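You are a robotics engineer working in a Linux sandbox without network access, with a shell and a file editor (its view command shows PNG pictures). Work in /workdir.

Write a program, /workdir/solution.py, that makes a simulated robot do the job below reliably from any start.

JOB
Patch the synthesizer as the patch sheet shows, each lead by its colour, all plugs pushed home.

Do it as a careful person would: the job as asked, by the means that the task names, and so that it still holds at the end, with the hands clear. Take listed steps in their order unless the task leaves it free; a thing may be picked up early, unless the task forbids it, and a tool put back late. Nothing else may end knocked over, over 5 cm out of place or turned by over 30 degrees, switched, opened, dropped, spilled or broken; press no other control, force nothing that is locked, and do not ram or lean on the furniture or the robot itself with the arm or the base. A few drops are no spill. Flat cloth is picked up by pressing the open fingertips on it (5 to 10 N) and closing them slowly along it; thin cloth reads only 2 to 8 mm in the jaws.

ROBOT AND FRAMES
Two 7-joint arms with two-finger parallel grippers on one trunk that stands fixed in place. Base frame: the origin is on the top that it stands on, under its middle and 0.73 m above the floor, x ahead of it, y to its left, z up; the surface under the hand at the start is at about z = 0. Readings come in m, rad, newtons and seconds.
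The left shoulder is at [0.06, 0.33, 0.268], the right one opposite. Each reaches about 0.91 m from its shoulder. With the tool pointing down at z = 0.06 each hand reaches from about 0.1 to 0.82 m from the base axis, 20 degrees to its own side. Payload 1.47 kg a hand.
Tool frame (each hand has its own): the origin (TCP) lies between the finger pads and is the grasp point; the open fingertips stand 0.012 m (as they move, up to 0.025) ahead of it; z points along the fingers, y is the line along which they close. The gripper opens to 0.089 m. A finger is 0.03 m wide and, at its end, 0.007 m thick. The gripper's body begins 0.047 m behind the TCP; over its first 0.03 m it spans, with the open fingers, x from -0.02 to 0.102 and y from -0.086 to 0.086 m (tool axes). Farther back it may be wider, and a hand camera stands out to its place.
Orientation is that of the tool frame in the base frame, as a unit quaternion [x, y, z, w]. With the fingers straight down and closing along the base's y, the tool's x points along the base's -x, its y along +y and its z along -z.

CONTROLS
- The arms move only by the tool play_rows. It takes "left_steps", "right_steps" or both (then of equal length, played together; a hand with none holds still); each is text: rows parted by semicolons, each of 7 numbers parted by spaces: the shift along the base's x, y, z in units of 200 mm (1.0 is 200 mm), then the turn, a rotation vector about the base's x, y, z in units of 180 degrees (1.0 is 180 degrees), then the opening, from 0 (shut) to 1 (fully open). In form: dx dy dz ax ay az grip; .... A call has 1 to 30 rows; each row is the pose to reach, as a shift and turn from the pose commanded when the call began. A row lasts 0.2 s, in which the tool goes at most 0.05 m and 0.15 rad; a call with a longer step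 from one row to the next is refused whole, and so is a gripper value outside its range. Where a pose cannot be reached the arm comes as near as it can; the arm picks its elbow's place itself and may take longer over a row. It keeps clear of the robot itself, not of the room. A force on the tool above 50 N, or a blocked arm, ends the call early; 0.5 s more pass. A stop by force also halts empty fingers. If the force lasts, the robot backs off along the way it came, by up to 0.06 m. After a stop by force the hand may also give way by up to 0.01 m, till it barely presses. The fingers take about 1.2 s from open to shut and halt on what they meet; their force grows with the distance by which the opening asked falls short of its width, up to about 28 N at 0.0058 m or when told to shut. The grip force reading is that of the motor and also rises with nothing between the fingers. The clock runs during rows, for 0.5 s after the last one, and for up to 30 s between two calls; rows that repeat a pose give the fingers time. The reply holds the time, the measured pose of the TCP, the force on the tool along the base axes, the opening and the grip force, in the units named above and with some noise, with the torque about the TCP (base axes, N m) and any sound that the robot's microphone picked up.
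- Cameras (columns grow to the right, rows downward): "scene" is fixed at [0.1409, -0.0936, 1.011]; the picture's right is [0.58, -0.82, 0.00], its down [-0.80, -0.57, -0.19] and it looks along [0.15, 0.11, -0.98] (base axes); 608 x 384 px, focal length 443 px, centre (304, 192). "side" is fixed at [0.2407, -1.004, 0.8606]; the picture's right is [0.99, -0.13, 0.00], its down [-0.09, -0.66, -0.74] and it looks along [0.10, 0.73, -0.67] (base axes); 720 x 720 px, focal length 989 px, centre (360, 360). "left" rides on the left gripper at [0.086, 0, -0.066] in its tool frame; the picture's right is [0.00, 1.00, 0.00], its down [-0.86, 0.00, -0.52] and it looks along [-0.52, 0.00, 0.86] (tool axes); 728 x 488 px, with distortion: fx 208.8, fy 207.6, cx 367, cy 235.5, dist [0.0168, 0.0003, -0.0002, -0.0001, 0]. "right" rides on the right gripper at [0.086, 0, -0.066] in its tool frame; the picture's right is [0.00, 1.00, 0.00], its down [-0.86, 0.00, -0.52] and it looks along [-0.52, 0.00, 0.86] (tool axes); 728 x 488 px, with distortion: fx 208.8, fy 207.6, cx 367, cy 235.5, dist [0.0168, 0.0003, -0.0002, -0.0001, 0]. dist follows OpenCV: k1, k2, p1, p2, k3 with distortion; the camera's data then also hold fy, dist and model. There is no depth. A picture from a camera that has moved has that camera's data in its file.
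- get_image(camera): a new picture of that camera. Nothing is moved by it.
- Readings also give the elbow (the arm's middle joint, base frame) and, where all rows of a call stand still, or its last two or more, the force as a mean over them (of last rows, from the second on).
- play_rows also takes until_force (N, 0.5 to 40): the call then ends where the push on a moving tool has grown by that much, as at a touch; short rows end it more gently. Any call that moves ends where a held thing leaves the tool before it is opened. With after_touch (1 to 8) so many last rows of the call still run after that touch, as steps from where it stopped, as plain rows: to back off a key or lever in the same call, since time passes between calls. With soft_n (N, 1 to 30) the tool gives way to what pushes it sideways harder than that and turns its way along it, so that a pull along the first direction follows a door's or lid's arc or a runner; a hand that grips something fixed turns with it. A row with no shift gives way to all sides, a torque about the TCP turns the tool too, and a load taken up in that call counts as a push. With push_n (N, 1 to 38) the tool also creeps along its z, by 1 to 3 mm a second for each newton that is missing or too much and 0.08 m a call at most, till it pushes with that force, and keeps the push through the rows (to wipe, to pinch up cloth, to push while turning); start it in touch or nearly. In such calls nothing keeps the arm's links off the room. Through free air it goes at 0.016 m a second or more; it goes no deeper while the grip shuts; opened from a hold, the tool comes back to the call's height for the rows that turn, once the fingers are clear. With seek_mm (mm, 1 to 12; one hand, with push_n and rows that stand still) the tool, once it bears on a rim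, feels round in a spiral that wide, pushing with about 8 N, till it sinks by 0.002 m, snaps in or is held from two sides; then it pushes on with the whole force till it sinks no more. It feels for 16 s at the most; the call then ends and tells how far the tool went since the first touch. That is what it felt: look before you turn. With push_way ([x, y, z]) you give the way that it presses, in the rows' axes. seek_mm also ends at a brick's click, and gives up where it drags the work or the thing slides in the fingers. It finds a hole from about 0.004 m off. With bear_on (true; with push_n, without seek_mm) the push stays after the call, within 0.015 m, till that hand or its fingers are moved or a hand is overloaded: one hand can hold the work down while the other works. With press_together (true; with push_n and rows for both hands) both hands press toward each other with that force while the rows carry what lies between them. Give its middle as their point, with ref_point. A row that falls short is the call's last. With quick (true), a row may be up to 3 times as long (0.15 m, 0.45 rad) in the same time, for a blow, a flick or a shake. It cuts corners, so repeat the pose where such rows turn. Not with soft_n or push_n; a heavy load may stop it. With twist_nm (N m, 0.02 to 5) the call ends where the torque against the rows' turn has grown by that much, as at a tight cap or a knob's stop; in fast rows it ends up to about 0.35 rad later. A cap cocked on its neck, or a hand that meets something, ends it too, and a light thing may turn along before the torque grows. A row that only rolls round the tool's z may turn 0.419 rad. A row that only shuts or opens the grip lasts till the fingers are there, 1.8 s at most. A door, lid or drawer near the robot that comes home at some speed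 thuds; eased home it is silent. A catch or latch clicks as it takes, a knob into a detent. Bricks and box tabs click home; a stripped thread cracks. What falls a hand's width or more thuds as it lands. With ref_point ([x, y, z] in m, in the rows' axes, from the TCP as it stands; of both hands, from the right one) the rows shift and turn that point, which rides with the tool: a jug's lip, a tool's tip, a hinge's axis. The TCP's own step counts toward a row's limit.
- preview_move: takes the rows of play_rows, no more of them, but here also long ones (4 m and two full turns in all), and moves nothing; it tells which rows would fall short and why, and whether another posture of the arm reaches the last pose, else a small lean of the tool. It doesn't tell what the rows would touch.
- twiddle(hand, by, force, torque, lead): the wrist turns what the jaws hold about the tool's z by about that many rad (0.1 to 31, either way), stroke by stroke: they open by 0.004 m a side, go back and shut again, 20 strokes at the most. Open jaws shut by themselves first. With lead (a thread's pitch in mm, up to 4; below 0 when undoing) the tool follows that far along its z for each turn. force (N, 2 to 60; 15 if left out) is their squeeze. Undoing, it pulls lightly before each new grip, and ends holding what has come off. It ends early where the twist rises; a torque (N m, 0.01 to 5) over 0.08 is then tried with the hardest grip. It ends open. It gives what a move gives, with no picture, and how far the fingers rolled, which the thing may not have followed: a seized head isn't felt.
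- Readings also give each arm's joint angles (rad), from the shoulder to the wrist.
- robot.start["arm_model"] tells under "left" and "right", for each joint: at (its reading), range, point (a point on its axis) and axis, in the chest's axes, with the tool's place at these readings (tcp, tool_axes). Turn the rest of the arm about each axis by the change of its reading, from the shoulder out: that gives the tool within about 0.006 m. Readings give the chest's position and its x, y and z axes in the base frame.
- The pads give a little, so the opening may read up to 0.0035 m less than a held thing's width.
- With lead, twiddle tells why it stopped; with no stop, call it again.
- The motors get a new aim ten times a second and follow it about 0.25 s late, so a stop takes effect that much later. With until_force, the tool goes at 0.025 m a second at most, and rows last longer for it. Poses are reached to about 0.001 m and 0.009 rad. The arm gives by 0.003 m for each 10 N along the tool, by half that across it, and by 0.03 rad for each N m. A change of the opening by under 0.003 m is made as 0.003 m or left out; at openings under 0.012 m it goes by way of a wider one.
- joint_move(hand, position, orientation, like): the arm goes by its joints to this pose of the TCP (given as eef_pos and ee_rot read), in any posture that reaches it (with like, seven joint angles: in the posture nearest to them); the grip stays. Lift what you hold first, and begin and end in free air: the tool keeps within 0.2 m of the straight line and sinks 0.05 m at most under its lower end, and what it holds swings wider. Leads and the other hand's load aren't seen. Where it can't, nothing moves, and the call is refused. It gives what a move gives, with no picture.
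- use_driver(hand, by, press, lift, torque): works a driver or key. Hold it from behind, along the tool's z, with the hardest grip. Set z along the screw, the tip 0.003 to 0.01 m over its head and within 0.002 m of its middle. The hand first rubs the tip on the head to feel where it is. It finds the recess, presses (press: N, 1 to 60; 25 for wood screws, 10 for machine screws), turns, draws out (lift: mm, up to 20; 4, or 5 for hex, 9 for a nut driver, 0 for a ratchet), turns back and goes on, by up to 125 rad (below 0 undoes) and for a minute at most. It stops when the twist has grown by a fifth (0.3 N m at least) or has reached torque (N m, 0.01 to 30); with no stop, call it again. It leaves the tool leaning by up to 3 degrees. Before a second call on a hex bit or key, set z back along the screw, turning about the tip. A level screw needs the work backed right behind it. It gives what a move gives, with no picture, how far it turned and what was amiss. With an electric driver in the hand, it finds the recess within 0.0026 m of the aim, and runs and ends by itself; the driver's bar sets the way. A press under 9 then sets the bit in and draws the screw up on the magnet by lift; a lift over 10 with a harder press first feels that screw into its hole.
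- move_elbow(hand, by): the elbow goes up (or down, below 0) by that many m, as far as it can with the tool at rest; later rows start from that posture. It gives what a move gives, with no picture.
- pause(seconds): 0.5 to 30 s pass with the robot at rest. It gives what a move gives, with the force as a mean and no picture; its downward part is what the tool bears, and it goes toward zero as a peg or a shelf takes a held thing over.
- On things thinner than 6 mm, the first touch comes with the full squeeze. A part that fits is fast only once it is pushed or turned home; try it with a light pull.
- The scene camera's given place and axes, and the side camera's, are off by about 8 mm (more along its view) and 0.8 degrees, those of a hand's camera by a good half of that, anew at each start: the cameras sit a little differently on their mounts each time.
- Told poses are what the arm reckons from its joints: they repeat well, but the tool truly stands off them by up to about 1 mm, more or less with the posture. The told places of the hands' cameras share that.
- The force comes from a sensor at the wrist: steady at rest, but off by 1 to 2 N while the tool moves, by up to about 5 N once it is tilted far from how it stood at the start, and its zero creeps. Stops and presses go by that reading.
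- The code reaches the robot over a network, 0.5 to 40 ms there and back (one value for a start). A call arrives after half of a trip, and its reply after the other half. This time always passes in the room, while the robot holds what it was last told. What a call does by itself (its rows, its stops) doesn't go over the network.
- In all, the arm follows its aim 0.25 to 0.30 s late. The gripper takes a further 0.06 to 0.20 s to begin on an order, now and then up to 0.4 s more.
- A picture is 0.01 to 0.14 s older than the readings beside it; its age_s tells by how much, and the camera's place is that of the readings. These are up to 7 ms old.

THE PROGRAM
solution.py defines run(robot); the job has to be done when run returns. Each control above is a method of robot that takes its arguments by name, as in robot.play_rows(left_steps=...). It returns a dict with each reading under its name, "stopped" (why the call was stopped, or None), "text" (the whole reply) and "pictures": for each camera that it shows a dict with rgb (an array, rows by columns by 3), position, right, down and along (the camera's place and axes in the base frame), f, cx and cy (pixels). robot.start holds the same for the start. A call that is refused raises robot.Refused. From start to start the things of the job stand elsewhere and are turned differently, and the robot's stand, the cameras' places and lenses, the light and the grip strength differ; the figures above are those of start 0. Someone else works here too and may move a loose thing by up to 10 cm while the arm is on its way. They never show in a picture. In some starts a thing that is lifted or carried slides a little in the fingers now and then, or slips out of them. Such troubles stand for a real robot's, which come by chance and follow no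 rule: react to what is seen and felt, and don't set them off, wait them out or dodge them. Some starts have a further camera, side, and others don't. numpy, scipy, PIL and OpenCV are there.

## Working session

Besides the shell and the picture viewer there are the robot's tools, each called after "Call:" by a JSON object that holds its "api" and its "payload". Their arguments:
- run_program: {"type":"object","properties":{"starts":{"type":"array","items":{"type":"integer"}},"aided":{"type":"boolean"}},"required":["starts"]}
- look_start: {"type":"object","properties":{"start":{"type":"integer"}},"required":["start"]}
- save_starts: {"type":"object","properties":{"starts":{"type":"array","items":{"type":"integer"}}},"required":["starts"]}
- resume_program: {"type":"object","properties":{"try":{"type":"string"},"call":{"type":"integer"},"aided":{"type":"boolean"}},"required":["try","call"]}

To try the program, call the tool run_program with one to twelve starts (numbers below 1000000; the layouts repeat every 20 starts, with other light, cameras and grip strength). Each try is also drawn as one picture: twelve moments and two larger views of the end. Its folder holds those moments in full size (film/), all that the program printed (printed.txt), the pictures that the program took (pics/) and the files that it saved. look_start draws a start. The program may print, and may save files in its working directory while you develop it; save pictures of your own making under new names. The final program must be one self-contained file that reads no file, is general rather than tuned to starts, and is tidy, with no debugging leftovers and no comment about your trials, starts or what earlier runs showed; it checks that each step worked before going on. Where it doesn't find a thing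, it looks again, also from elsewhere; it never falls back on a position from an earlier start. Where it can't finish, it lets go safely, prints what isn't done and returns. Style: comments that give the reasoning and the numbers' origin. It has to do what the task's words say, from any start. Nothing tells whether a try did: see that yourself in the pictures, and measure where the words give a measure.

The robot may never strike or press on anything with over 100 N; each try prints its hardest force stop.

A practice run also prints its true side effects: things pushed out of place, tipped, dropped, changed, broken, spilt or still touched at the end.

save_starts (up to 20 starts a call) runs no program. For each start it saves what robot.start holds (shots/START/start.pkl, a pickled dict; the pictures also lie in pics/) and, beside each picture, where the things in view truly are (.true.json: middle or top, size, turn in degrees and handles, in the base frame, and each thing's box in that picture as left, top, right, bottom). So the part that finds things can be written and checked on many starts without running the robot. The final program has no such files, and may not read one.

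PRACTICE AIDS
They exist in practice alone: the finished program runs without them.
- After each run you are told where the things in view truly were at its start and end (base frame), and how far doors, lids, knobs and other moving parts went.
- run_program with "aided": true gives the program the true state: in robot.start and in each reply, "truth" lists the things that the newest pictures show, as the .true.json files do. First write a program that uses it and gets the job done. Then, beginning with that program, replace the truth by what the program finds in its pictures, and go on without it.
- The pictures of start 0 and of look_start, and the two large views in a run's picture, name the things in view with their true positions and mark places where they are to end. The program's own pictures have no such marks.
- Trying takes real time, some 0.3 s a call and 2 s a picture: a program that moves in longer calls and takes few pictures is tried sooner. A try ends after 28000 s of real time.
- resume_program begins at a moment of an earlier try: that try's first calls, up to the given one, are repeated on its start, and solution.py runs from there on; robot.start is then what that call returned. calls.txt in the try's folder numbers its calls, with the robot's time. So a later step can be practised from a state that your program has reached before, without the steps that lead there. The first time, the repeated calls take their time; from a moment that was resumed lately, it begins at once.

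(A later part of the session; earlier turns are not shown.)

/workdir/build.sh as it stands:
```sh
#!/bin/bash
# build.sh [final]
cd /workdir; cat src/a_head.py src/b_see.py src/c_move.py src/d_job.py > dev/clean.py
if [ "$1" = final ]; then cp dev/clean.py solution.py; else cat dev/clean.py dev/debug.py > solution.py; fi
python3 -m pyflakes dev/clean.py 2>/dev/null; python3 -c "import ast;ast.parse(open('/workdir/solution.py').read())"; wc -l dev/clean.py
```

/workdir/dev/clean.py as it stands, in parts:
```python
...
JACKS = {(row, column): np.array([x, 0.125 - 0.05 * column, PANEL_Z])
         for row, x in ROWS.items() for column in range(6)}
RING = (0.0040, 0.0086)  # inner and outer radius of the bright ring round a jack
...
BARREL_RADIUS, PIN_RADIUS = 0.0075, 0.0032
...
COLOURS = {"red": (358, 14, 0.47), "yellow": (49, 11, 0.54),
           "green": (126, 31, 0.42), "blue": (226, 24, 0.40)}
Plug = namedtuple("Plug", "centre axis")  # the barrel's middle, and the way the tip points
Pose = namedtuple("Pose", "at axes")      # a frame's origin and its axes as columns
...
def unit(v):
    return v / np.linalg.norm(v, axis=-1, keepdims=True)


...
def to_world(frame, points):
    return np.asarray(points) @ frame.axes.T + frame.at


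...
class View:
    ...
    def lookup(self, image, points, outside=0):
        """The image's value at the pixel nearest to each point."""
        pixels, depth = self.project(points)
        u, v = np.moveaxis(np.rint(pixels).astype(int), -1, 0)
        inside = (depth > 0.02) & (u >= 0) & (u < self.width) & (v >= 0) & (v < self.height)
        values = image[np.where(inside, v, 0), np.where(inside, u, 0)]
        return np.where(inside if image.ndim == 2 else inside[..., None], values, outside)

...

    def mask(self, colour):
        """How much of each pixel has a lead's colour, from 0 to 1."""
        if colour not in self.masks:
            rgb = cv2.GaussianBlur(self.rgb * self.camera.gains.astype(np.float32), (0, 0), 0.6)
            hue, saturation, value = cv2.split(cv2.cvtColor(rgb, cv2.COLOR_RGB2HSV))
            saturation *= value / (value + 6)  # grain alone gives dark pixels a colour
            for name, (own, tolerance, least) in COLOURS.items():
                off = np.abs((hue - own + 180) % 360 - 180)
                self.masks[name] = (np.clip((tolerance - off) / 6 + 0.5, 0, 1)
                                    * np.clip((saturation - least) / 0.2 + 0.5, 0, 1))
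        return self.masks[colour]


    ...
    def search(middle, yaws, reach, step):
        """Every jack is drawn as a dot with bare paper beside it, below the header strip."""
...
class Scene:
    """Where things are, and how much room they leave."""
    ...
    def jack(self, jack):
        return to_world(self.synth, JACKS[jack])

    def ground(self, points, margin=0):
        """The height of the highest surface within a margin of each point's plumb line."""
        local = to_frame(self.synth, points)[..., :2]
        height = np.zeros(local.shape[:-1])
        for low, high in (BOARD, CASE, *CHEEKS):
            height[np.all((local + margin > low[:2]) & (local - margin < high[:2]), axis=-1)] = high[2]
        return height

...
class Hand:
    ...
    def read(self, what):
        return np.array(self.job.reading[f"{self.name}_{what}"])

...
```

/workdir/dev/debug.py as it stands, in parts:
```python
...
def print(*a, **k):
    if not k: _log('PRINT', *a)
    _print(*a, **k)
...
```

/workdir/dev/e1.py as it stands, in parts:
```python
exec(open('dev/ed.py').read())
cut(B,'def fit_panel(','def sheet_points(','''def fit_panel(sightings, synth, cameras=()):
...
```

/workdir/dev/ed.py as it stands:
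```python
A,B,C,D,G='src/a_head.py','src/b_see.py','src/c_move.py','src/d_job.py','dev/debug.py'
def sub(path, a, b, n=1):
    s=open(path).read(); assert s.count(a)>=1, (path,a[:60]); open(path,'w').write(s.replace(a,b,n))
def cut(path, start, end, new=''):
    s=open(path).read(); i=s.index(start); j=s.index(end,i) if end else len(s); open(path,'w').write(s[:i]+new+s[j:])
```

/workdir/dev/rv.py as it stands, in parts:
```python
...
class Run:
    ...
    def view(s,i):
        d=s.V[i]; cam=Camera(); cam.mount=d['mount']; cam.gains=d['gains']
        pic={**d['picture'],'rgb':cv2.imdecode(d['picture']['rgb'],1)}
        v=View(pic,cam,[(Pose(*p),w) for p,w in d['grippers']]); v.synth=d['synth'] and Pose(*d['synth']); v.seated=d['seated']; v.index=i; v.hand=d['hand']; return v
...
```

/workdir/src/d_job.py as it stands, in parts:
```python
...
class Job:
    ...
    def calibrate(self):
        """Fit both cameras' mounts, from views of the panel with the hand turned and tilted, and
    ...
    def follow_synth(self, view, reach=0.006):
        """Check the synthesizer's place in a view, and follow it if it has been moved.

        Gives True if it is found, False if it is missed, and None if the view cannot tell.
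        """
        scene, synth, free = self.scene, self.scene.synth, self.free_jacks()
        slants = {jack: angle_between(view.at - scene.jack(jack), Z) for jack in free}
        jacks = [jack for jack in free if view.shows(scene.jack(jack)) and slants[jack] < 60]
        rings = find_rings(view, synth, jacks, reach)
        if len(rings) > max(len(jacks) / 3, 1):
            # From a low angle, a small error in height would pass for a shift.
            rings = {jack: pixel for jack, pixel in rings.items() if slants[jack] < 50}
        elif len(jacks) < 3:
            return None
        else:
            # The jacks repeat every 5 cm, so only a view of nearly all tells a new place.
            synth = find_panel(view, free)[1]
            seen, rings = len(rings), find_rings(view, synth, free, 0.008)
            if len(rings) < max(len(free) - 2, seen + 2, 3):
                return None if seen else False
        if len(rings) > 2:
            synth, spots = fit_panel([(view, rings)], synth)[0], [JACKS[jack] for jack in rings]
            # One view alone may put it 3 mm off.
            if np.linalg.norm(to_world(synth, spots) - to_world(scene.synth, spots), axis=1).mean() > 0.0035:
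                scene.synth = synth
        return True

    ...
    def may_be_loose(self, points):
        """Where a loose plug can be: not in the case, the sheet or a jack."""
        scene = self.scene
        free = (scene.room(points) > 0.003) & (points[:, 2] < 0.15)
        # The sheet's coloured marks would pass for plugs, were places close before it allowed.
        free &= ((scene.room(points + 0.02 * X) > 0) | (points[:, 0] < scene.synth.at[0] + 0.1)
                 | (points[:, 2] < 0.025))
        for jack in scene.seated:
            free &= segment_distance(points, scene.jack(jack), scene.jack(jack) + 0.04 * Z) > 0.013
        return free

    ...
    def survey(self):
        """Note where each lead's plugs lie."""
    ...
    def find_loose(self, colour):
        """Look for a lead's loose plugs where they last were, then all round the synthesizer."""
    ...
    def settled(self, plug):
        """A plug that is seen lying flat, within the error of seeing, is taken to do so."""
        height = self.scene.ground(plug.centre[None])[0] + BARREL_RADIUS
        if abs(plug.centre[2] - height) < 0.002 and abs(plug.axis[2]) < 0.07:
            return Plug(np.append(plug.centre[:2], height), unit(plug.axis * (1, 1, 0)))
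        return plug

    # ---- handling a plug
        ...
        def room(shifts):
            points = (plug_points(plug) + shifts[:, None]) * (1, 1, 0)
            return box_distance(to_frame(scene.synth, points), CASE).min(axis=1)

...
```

View /workdir/mine/z.png

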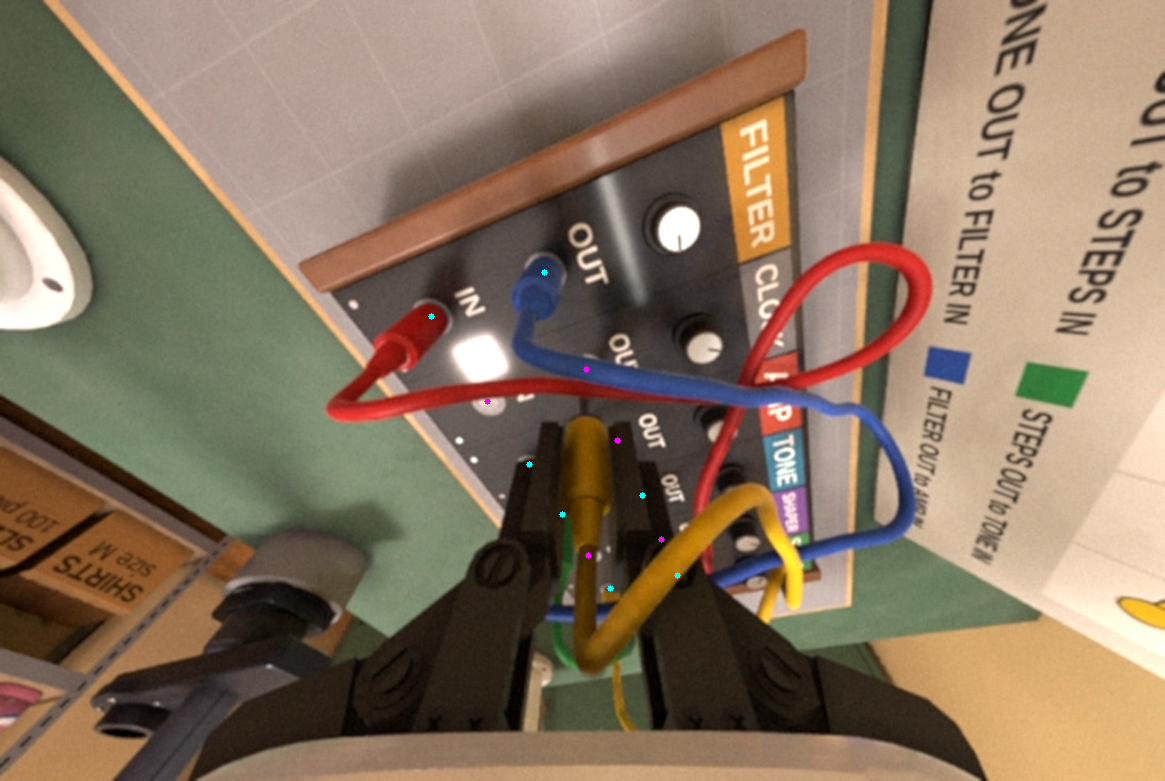

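```bash
cd /workdir; for s in 6 7 8 9 11 12 13; do ./sg 032_start103 $s 'SNAP|<- find_loose|<- choose|<- take|PRINT|NOTE' 230; done
```

```text
SNAP 6 clock 903.4
<- find_loose 17.7s ['c[0.2768 0.226 0.0125] ax[-1. -0.003 -0.007]']
<- choose_direct 0.0s None
<- choose_grip 0.6s right c[0.2768 0.226 0.0125] ax[-1. -0.003 -0.007] open 0.054 cost 5.74 held [-0.0037 -0. 0.025 ] [-1. -0. 0.] q [ 0.94 0.7 0.3 1.64 -0.26 0.84 -0.23]
<- take 14.5s c[0.2856 0.2175 0.0165] ax[-0. -1. -0.]
NOTE t972 [r7 the held thing left the tool; the commanded pose is now the measured one']
PRINT Trouble: the plug slipped out of the grip.
SNAP 7 clock 985.2
<- find_loose 11.6s ['c[0.2652 0.247 0.0136] ax[-0.997 0.076 0.011]', 'c[0.2783 0.2688 0.0145] ax[-0.993 -0.111 0.039]']
<- choose_direct 0.0s None
<- choose_grip 4.9s right c[0.2783 0.2688 0.0145] ax[-0.993 -0.111 0.039] open 0.054 cost 7.85 held [-0.0149 -0. 0.0229] [-0.99 -0. -0.14] q [ 0.96 0.78 0.3 1.54 -0.21 0.73 -0.37]
<- take 13.6s c[0.2882 0.2613 0.0165] ax[ 0.112 -0.994 0. ]
SNAP 8 clock 1056.7
<- find_loose 15.7s ['c[0.2552 0.3089 0.0132] ax[-0.998 -0.066 -0.007]', 'c[0.2634 0.246 0.0134] ax[-1. -0.012 -0.009]']
<- choose_direct 0.0s None
<- choose_grip 3.2s right c[0.2552 0.3089 0.0132] ax[-0.998 -0.066 -0.007] open 0.054 cost 5.79 held [-0. 0. 0.025] [-0.99 -0. -0.14] q [ 1.02 0.83 0.3 1.45 -0.23 0.77 -0.26]
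<- take 13.5s c[0.2644 0.301 0.0165] ax[ 0.072 -0.997 0. ]
NOTE t1122 [r9 the held thing left the tool; the commanded pose is now the measured one']
PRINT Trouble: the plug slipped out of the grip.
SNAP 9 clock 1135.4
<- find_loose 18.0s ['c[0.2697 0.2467 0.014 ] ax[-0.996 -0.093 0.014]', 'c[0.2787 0.2951 0.0136] ax[-0.996 -0.091 0.002]']
<- choose_direct 0.0s None
<- choose_grip 2.7s right c[0.2697 0.2467 0.014 ] ax[-0.996 -0.093 0.014] open 0.054 cost 7.09 held [0. 0. 0.025] [-1. -0. 0.] q [ 0.97 0.74 0.3 1.56 -0.26 0.88 -0.3 ]
<- take 15.0s c[0.2796 0.2391 0.0165] ax[ 0.092 -0.996 -0. ]
SNAP 11 clock 1338.4
<- find_loose 18.1s ['c[0.3102 0.2097 0.0121] ax[-0.736 -0.462 -0.495]']
<- choose_grip TROUBLE a plug lies where no grip has room 
PRINT Trouble: a plug lies where no grip has room.
SNAP 12 clock 1374.6
<- find_loose 13.1s ['c[0.3084 0.2125 0.0149] ax[-0.947 -0.29 -0.139]']
<- choose_grip 0.3s right c[0.3084 0.2125 0.0149] ax[-0.947 -0.29 -0.139] open 0.054 cost 8.17 held [-0.0147 0. 0.0271] [-0.99 0. 0.14] q [ 0.96 0.83 0.3 1.39 -0.33 1.09 -0.37]
<- take 14.4s c[0.3166 0.2064 0.0165] ax[ 0.156 -0.988 -0. ]
SNAP 13 clock 1438.4
<- find_loose 14.2s ['c[0.2599 0.2252 0.0156] ax[-0.983 -0.121 -0.14 ]']
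<- choose_grip 1.1s right c[0.2599 0.2252 0.0156] ax[-0.983 -0.121 -0.14 ] open 0.054 cost 7.09 held [0. 0. 0.025] [-1. -0. 0.] q [ 0.96 0.67 0.3 1.69 -0.25 0.82 -0.32]
<- take 15.1s c[0.2704 0.2179 0.0165] ax[ 0.121 -0.993 0. ]
```

View /workdir/runs/032_start103/film.png

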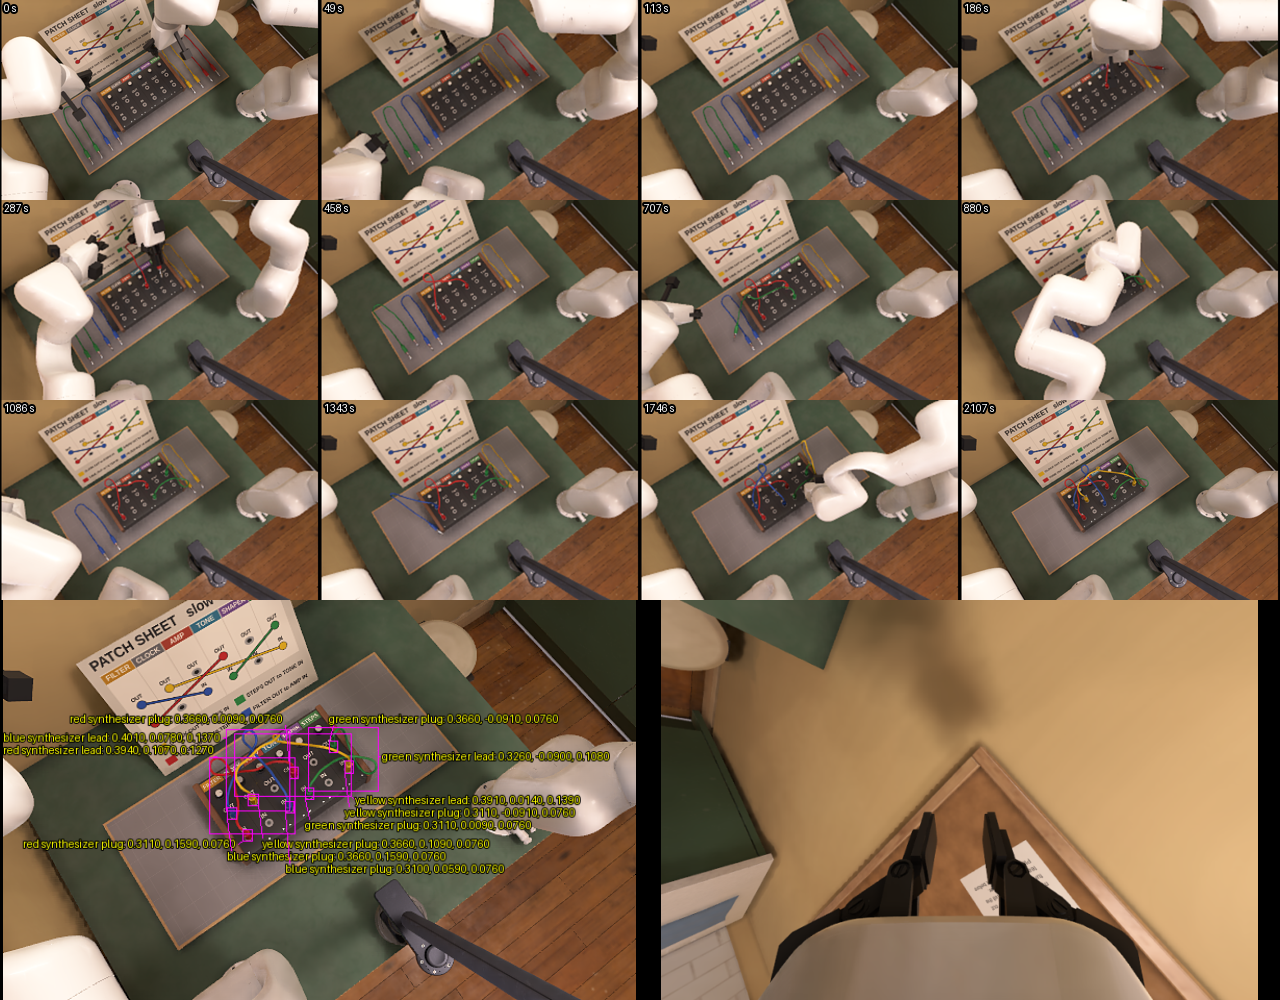

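```bash
cd /workdir; cat > dev/t41.py <<'E'
import re,glob,numpy as np
for d in sorted(glob.glob('runs/03[12]_*')):
    t=open(d+'/log.txt').read()
    cal=re.search(r'<- calibrate.*',t).group(0)
    s=re.search(r'<- survey.*',t).group(0)
    out=[]
    for c in ('red','yellow','green','blue'):
        m=re.search(r"'%s': \[(.*?)'\]"%c,s)
        zs=[float(x.split()[2]) for x in re.findall(r'c\[(.*?)\]',m.group(1))] if m else []
        out.append(c[0]+' '+' '.join('%5.1f'%((z-0.0165)*1000) for z in zs))
    print(d[5:],' | '.join(out))
E
python3 dev/t41.py; grep -A3 -- '<- calibrate' runs/032_start103/log.txt | cut -c1-600; grep -- '<- survey' runs/032_start103/log.txt | cut -c1-700
```

```text
031_start82 r   0.3   0.4 | y   1.4   0.6 | g  -2.7  -2.6 | b   0.5  -0.9
031_start84 r   1.1   0.8 | y   1.0   1.1 | g  -1.7  -2.1 | b  -0.7  -0.8
031_start85 r   0.8   0.8 | y   0.5   3.3 | g  -0.7  -1.2 | b  -0.2   0.0
031_start87 r   1.5   1.2 | y   1.0   1.1 | g  -0.2  -0.5 | b   0.4   0.2
031_start89 r  -0.4  -0.5 | y  -0.4   0.6 | g  -0.6  -1.2 | b   0.2   0.1
031_start90 r  -0.2  -0.1 | y  -0.1   0.6 | g  -1.0  -1.6 | b  -0.4  -0.7
032_start100 r   0.5   0.4 | y   0.5   1.4 | g  -1.5  -1.1 | b  -1.8  -1.8
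032_start101 r   0.2   0.0 | y   0.3   0.8 | g  -1.6  -3.3 | b  -0.8  -1.3
032_start103 r  -0.1  -0.5 | y   0.0   0.3 | g  -2.7  -2.5 | b  -2.6  -2.7
032_start106 r  -0.6  -0.8 | y  -0.7  -0.8 | g   0.4  -0.1 | b  -0.4  -0.1
032_start108 r   0.0   0.1 | y   0.0   0.9 | g  -2.7  -3.4 | b  -1.8  -1.9
032_start112 r   1.4   0.8 | y   1.5   1.7 | g  -2.2  -2.2 | b  -1.6  -1.9
032_start113 r   0.4   0.6 | y   0.6   0.9 | g  -0.8  -0.4 | b  -0.7  -0.5
032_start114 r  -1.3  -1.6 | y  -1.5  -1.7 | g  -1.4  -1.7 | b  -1.0  -1.5
032_start115 r  -0.2  -0.4 | y  -0.5  -0.4 | g  -2.1  -2.7 | b  -1.2  -1.7
032_start116 r  -0.4  -0.4 | y  -0.1   0.5 | g  46.3   2.5 | b   2.2   2.7
032_start117 r   1.4   1.3 | y   1.5   2.3 | g  -1.7  -2.4 | b  -0.5  -1.1
032_start118 r   0.8   0.9 | y   0.9   1.8 | g   0.6   0.1 | b   0.6   0.3
[  36]   <- calibrate 31.4s (array([0.3711, 0.0343, 0.    ]), np.float64(-0.000555066318157528), [(array([-0.0005,  0.0014,  0.0009,  0.0016, -0.0004,  0.0081]), array([0.8947, 1.0303, 1.0968], dtype=float32)), (array([ 0.0019, -0.0005, -0.0091, -0.0106,  0.0015, -0.0012]), array([0.8726, 1.0421, 1.1181], dtype=float32))])
[  36] find_patch
[  37]     joint r #21 t37 [0.4648, 0.038, 0.3387] q [ 0.92  0.03 -0.07  1.78 -0.33  1.11 -1.92] dq0.06 F [-0.2, 0.3, -0.3] w 0.0295  
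[  38]     joint r #22 t38 [0.5007, 0.0333, 0.3803] q [ 0.89  0.04 -0.08  1.7  -0.39  1.08 -2.2 ] dq0.08 F [0.1, 0.2, -0.5] w 0.0295  
[  77]   <- survey 37.4s {'red': ['c[ 0.277  -0.2969  0.0164] ax[-1.     0.001  0.008]', 'c[ 0.2769 -0.2533  0.016 ] ax[-1.    -0.002  0.   ]'], 'green': ['c[0.2769 0.3227 0.0138] ax[-1.    -0.003  0.011]', 'c[0.277  0.3669 0.014 ] ax[-1.    -0.009  0.013]'], 'blue': ['c[0.2773 0.2272 0.0139] ax[-1.    -0.007 -0.029]', 'c[0.2769 0.2716 0.0138] ax[-1.    -0.002  0.004]'], 'yellow': ['c[ 0.277  -0.2025  0.0165] ax[-1.     0.    -0.002]', 'c[ 0.2772 -0.1586  0.0168] ax[-1.    -0.004  0.015]']}
```

```bash
cd /workdir; ls runs/032_start103; cat > dev/t42.py <<'E'
import re,glob,numpy as np
np.set_printoptions(precision=1,suppress=True,linewidth=200)
true={100:(.370,-.023),101:(.369,.027),103:(.370,.034),108:(.369,-.023),112:(.369,.077),113:(.370,-.023),114:(.369,.027),115:(.369,.077),116:(.370,-.023),117:(.370,-.023),118:(.370,-.023)}
rel={'yellow':(-.193,-.237),'red':(-.288,-.332),'blue':(.193,.237),'green':(.288,.332)}
E=[]
for s,(sx,sy) in true.items():
    t=open(f'runs/032_start{s}/log.txt').read(); seen=set()
    for m in re.finditer(r'find_loose (\w+)\n(.*?)<- find_loose[^\n]*?(\[.*?)\n',t,re.S):
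        c=m.group(1)
        if c in seen: continue
        seen.add(c)
        eyes=np.array([[float(a) for a in x.split()] for x in re.findall(r'view \d+ \w+ \[(.*?)\]',m.group(2))])[-3:]
        for x in re.findall(r'c\[(.*?)\]',m.group(3)):
            p=np.array([float(a) for a in x.split()])
            T=min((np.array([0.2737,sy+r,.0165]) for r in rel[c]),key=lambda q:np.linalg.norm(q-p))
            w=(eyes-p)/np.linalg.norm(eyes-p,axis=1)[:,None]; mw=w.mean(0)
            q=p+mw*(0.0165-p[2])/mw[2]
            if abs(p[2]-0.0165)>1e-4: print(s,c,(p-T)*1000,'along sight',(q-T)*1000,'way',mw*10,'range',np.linalg.norm(eyes-p,axis=1)*100)
            E.append((c,*(p-T)*1000))
for c in rel:
    e=np.array([x[1:] for x in E if x[0]==c]); e=e[np.abs(e).max(1)<8]; print(c,e.mean(0),e.std(0))
E
python3 dev/t42.py
```

```text
calls.txt
film
film.png
log.txt
pics
printed.txt
snaps.pkl
solution.py
views.pkl
103 green [ 3.3  0.2 -3.9] along sight [3.5 0.5 0. ] way [0.5 0.6 8.8] range [27.  32.8 26.9]
103 green [ 3.7  0.2 -3.6] along sight [ 3.9 -0.1  0. ] way [ 0.4 -0.7  8.8] range [27.  34.7 25. ]
103 blue [ 3.1 -1.  -4. ] along sight [3.8 0.1 0. ] way [1.4 2.3 8.6] range [27.8 34.7 32. ]
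103 yellow [ 2.3  0.2 -2.1] along sight [1.9 0.1 0. ] way [-1.7 -0.6  9. ] range [34.8 27.4 31.9]
112 red [1.  0.1 2.3] along sight [1.6 0.5 0. ] way [-2.1 -1.5  8.9] range [26.6 27.  26.3]
112 red [1.3 0.7 2.6] along sight [1.9 0.7 0. ] way [-2.1  0.   9. ] range [24.5 27.7 26.7]
112 yellow [0.7 0.5 2.3] along sight [1.2 0.5 0. ] way [-1.8  0.1  9. ] range [26.8 27.1 26.3]
114 green [ 1.5 -0.1 -2. ] along sight [ 2.1 -0.8  0. ] way [ 2.4 -2.8  8.5] range [27.9 34.  36. ]
115 green [ 1.6  0.3 -1.5] along sight [1.6 0.4 0. ] way [-0.1  0.7  9.3] range [26.9 24.9 31.8]
116 blue [1.6 0.5 2. ] along sight [2.  0.5 0. ] way [-2.  0.  9.] range [32.1 26.7 37.4]
116 blue [1.4 0.1 1.9] along sight [1.8 0.4 0. ] way [-2.  -1.2  8.9] range [30.8 28.1 38.3]
yellow [2.1 0.7 0. ] [1.  1.7 0.7]
red [1.9 0.2 0.2] [1.  0.5 0.7]
blue [ 2.1 -0.4 -0. ] [0.5 0.9 1.1]
green [ 2.1  0.  -0.5] [0.7 0.4 1.1]
```

```bash
cd /workdir; for s in 9 10 11; do ./sg 032_start115 $s 'SNAP|<- find_loose|<- choose|<- take|PRINT|NOTE|<- fit_plug.*\(\[[0-9]*\],' 230; done; ./sg 032_start112 5 . 150 | sed -n '/bring/,$p' | cut -c1-150 | sed -E 's/q \[[^]]*\]//' | head -90
```

```text
SNAP 9 clock 1446.9
<- find_loose 12.8s ['c[ 0.2651 -0.1517 0.0505] ax[-0.103 0.588 -0.802]']
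<- choose_grip 3.3s right c[ 0.2651 -0.1517 0.0505] ax[-0.103 0.588 -0.802] open 0.030 cost 1.72 held [-0.0048 -0. 0.0194] [0.57 0. 0.82] q [ 0.62 -0.26 -0. 2.78 0.19 0.78 -0.99]
<- fit_plug 0.1s ([83], 'yellow', 'c[ 0.2651 -0.1412 0.0505] ax[-0.536 0.263 -0.802]', [[0.76, 0.24]])
<- take TROUBLE the yellow plug is not where it was []
PRINT Trouble: the yellow plug is not where it was.
SNAP 10 clock 1497.2
<- find_loose 11.0s ['c[ 0.3044 -0.1787 0.0145] ax[0.992 0.123 0.005]']
<- choose_grip 0.4s right c[ 0.3044 -0.1787 0.0145] ax[0.992 0.123 0.005] open 0.030 cost 3.20 held [0.009 0. 0.0218] [ 0.98 0. -0.21] q [ 0.53 -0.1 -0. 2.77 0.13 0.66 0.3 ]
<- fit_plug 0.1s ([88], 'yellow', 'c[ 0.2932 -0.1725 0.0145] ax[0.949 0.315 0.005]', [[1.0, 0.92]])
<- take TROUBLE the yellow plug is not where it was []
PRINT Trouble: the yellow plug is not where it was.
SNAP 11 clock 1542.2
<- find_loose 19.0s ['c[ 0.296 -0.1697 0.0165] ax[ 0.887 0.461 -0. ]']
<- choose_grip 0.9s right c[ 0.296 -0.1697 0.0165] ax[ 0.887 0.461 -0. ] open 0.030 cost 2.03 held [ 0.0087 -0. 0.0198] [ 0.98 0. -0.21] q [ 0.59 -0.1 -0. 2.76 0.04 0.68 0.08]
<- fit_plug 0.1s ([93], 'yellow', 'c[ 0.2975 -0.1706 0.0165] ax[0.886 0.464 0. ]', [[1.0, 0.92]])
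<- take 19.1s c[ 0.296 -0.1697 0.0165] ax[0.889 0.457 0. ]
NOTE t1698 ['the right tool went since the first touch: [0.0009, -0.0019, -0.0079]', 'stopped in row 5 (right hand): it sank and bears again, or is held from two sides; the commanded pose is now the measured one']
NOTE t1706 ['the right tool went since the first touch: [-0.0005, -0.0011, -0.012]', 'heard: snap', 'stopped in row 5 (right hand): it sank and bears again, or is held from two sides; the commanded pose is now the measured one']
PRINT All four leads are patched.
bring blue ('OUT', 0) False
play_ r #431 t936 [0.3719, 0.1144, 0.3109]  F [-0.1, -1.0, -0.9] w 0.0149 3.5 ['head pan, tilt: [0.045, 1.031]'
play_ r #432 t939 [0.3668, 0.1723, 0.2983]  F [-0.3, -1.3, -1.0] w 0.0149 3.5 ['head pan, tilt: [0.045, 1.031]'
play_ r #433 t943 [0.3648, 0.2019, 0.2413]  F [-0.5, -1.0, -0.9] w 0.0149 3.5 ['head pan, tilt: [0.045, 1.031]'
play_ r #434 t947 [0.3649, 0.2022, 0.1491]  F [-0.2, -1.0, -0.7] w 0.0149 3.5 ['head pan, tilt: [0.045, 1.031]
view 58 right [0.432 0.256 0.215]
<- bring 22.1s -140
find_hole ('OUT', 0)
play_ r #435 t949 [0.3646, 0.201, 0.1382]  F [-0.7, -0.9, -0.3] w 0.0149 4 ['head pan, tilt: [0.045, 1.031]']
play_ r #436 t954 [0.3651, 0.2008, 0.1252]  F [-0.1, -1.1, 0.5] w 0.0149 8 ['head pan, tilt: [0.045, 1.031]']
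<- find_hole 11.3s True
NOTE t957 ['the right tool went since the first touch: [0.0001, 0.0, -0.0071]', 'head pan, tilt: [0.045, 1.031]', 'stopped in row 5 (right hand): it s
play_ r #437 t957 [0.3654, 0.2008, 0.1164]  F [-0.1, -0.4, 0.4] w 0.0149 ['the right tool went since the first t
play_ r #438 t974 [0.3654, 0.2005, 0.115]  F [-1.1, 2.6, 7.3] w 0.0149 ['the right tool went since the first t
play_ r #439 t976 [0.3651, 0.2006, 0.1153]  F [-1.3, -0.4, 1.5] w 0.026 ['head pan, tilt: [0.045, 1.031]']
push_home ('OUT', 0)
joint r #440 t977 [0.3645, 0.2017, 0.1487]  F [-0.3, -0.6, -1.1] w 0.026 ['head pan, tilt: [0.045, 1.031]']
play_ r #441 t978 [0.3647, 0.2017, 0.1486]  F [-0.4, -0.7, -1.2] w 0.026 ['head pan, tilt: [0.045, 1.031]']
play_ r #442 t979 [0.3647, 0.2017, 0.1487]  F [0.0, -0.7, -0.6] w 0.0108 ['head pan, tilt: [0.045, 1.031]']
NOTE t984 ['head pan, tilt: [0.045, 1.031]', 'heard: snap']
play_ r #443 t984 [0.3653, 0.2014, 0.1261]  F [-0.3, -2.5, 29.8] w 0.0092 ['head pan, tilt: [0.045, 1.031]', 'he
play_ r #444 t986 [0.3652, 0.2012, 0.1264]  F [-0.2, -0.7, -0.4] w 0.0256 ['head pan, tilt: [0.045, 1.031]']
leave blue
joint r #445 t987 [0.3649, 0.2016, 0.1341]  F [0.0, -0.3, -0.6] w 0.0256 ['head pan, tilt: [0.045, 1.031]']
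play_ r #446 t988 [0.3647, 0.2018, 0.1341]  F [-0.6, -0.1, -0.4] w 0.0355 ['head pan, tilt: [0.045, 1.031]']
view 59 right [0.431 0.255 0.202]
play_ r #447 t990 [0.3391, 0.1794, 0.1442]  F [1.3, 1.0, -1.8] w 0.0355 3 ['head pan, tilt: [0.045, 1.031]', '
play_ r #448 t992 [0.3398, 0.1798, 0.1675]  F [1.3, -0.3, 0.1] w 0.0355 3 ['head pan, tilt: [0.045, 1.031]', '
play_ r #449 t994 [0.3388, 0.179, 0.1438]  F [1.5, -0.3, 1.1] w 0.0355 8 ['head pan, tilt: [0.045, 1.031]']
PRINT The right hand is held back on its way up.
play_ r #450 t997 [0.377, 0.2112, 0.1437]  F [-1.1, -1.4, -1.0] w 0.0355 3 ['head pan, tilt: [0.045, 1.031]']
play_ r #451 t1001 [0.3769, 0.2109, 0.2197]  F [-1.2, -1.2, -2.6] w 0.0355 3 ['head pan, tilt: [0.045, 1.031]'
play_ r #452 t1005 [0.3777, 0.2113, 0.1438]  F [0.4, -0.9, 0.2] w 0.0355 8 ['head pan, tilt: [0.045, 1.031]']
PRINT The right hand is held back on its way up.
play_ r #453 t1008 [0.3353, 0.1772, 0.1434]  F [1.5, 0.0, -0.8] w 0.0355 3 ['head pan, tilt: [0.045, 1.031]', 
play_ r #454 t1009 [0.3357, 0.1769, 0.1448]  F [1.4, 0.4, -0.8] w 0.0355 3 ['head pan, tilt: [0.045, 1.031]', 
play_ r #455 t1010 [0.3352, 0.1769, 0.1442]  F [1.5, -0.2, 0.4] w 0.0355 8 ['head pan, tilt: [0.045, 1.031]']
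PRINT The right hand is held back on its way up.
play_ r #456 t1011 [0.3291, 0.1855, 0.1445]  F [2.1, -2.1, 1.5] w 0.0352 3 ['head pan, tilt: [0.045, 1.031]', 
play_ r #457 t1012 [0.3296, 0.1851, 0.1464]  F [2.0, -0.8, -0.9] w 0.0352 3 ['head pan, tilt: [0.045, 1.031]', 
play_ r #458 t1013 [0.3293, 0.1856, 0.1457]  F [2.4, -1.9, 0.8] w 0.0352 8 ['head pan, tilt: [0.045, 1.031]']
PRINT The right hand is held back on its way up.
play_ r #459 t1015 [0.3408, 0.1734, 0.1451]  F [0.3, 1.0, -0.5] w 0.0355 3 ['head pan, tilt: [0.045, 1.031]', 
play_ r #460 t1016 [0.3402, 0.1739, 0.1622]  F [0.6, 0.2, -0.4] w 0.0352 3 ['head pan, tilt: [0.045, 1.031]', '
play_ r #461 t1018 [0.3414, 0.1726, 0.1448]  F [0.5, 0.2, 0.6] w 0.0355 8 ['head pan, tilt: [0.045, 1.031]']
PRINT The right hand is held back on its way up.
play_ r #462 t1020 [0.342, 0.2047, 0.1439]  F [-0.6, -2.3, 0.3] w 0.036 3 ['head pan, tilt: [0.045, 1.031]', '
play_ r #463 t1025 [0.3419, 0.2056, 0.2393]  F [0.3, -0.9, -0.7] w 0.0355 3 ['head pan, tilt: [0.045, 1.031]']
play_ r #464 t1028 [0.3422, 0.2046, 0.3098]  F [-0.4, -0.9, -0.5] w 0.0355 3 ['head pan, tilt: [0.045, 1.031]'
TRUTH []
TRUTH []
```

```bash
cd /workdir; mkdir -p dev/old9; cp src/*.py dev/old9/; cat > dev/e50.py <<'E'
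exec(open('dev/ed.py').read())
sub(D,'''        """A plug that is seen lying flat, within the error of seeing, is taken to do so."""
        height = self.scene.ground(plug.centre[None])[0] + BARREL_RADIUS
        if abs(plug.centre[2] - height) < 0.002 and abs(plug.axis[2]) < 0.07:
            return Plug(np.append(plug.centre[:2], height), unit(plug.axis * (1, 1, 0)))
        return plug
''','''        """A plug that is seen lying flat, within the error of seeing, is taken to do so; and
        none lies lower than that."""
        height = self.scene.ground(plug.centre[None])[0] + BARREL_RADIUS
        if plug.centre[2] < height + 0.003 and abs(plug.axis[2]) < 0.07:
            return Plug(np.append(plug.centre[:2], height), unit(plug.axis * (1, 1, 0)))
        return Plug(np.maximum(plug.centre, (-np.inf, -np.inf, height)), plug.axis)
''',1)
sub(D,'''        free = (scene.room(points) > 0.003) & (points[:, 2] < 0.15)
''','''        low = points[:, 2:] < 0.02  # a plug on the board may be seen some 4 mm too low
        free = (scene.room(points + 0.003 * low * Z) > 0.003) & (points[:, 2] < 0.15)
''',1)
sub(D,'''        elif len(jacks) < 3:
            return None
''','''        elif sum(not view.lead_hides(scene.jack(jack), RING[1]) for jack in jacks) < 3:
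            return None
''',1)
sub(B,'''    def mask(self, colour):
''','''    def lead_hides(self, point, radius):
        """Whether a lead lies across a level disc round a point."""
        disc = point + radius * np.array([0 * X, X, -X, Y, -Y])
        return any(self.lookup(self.mask(colour), disc).max() > 0.5 for colour in COLOURS)

    def mask(self, colour):
''',1)
E
python3 dev/e50.py; ./build.sh; cat > dev/t43.py <<'E'
exec(open('/workdir/dev/rv.py').read())
r=Run('032_start115'); v=r.view(78)
print([(j,v.lead_hides(to_world(v.synth,p),RING[1])) for j,p in JACKS.items() if j not in v.seated])
# all views of all recent runs: how often does follow_synth answer what
import collections,re
class J(Job):
    def __init__(s): s.scene=Scene()
for name in ['032_start115','032_start103','032_start112','032_start108']:
    r=Run(name); C=collections.Counter()
    log=open(r.dir+'/log.txt').read().split('\n')
    idx=[int(re.search(r'view (\d+)',a).group(1)) for a,b in zip(log,log[1:]+['']) if ' view ' in a]
    for i in idx[14:]:
        v=r.view(i); j=J(); j.scene.synth=v.synth; j.scene.seated=v.seated
        a=j.follow_synth(v); C[a]+=1
        if a is False: print(name,i,v.at.round(2),len(v.seated))
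    print(name,C)
E
time python3 dev/t43.py
```

```text
2121 dev/clean.py
[(('OUT', 1), True), (('OUT', 2), True), (('OUT', 4), True), (('IN', 1), True), (('IN', 4), True)]
032_start115 Counter({None: 46, True: 41})
032_start103 Counter({True: 59, None: 57})
032_start112 Counter({None: 36, True: 34})
032_start108 Counter({True: 41, None: 34})
real	0m9.058s
user	0m9.086s
sys	0m0.154s
```

```bash
cd /workdir; cat > dev/t44.py <<'E'
exec(open('/workdir/dev/rv.py').read())
import collections,re
class J(Job):
    def __init__(s): s.scene=Scene()
for name in ['032_start115','032_start108']:
    r=Run(name); log=open(r.dir+'/log.txt').read()
    idx=[int(x) for x in re.findall(r'view (\d+) [^\n]*\n[^\n]*find_loose',log)]
    for i in idx:
        v=r.view(i); j=J(); j.scene.synth=Pose(v.synth.at+(0.02,0.03,0),v.synth.axes); j.scene.seated=v.seated
        a=j.follow_synth(v); print(len(v.seated),a,np.round(np.linalg.norm(j.scene.synth.at-v.synth.at)*1000,1),end=' | ')
    print()
E
python3 dev/t44.py; awk 'length>110' dev/clean.py | wc -l
```

```text
0 False 36.1 | 1 True 0.3 | 2 False 36.1 | 3 False 36.1 | 4 True 0.3 | 5 False 36.1 | 6 True 0.2 | 7 True 0.2 | 7 True 0.5 | 7 False 36.1 | 7 False 36.1 | 7 True 0.1 | 
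0 False 36.1 | 1 False 36.1 | 2 False 36.1 | 3 False 36.1 | 4 False 36.1 | 5 False 36.1 | 5 False 36.1 | 6 False 36.1 | 7 False 36.1 | 7 False 36.1 | 
0
```

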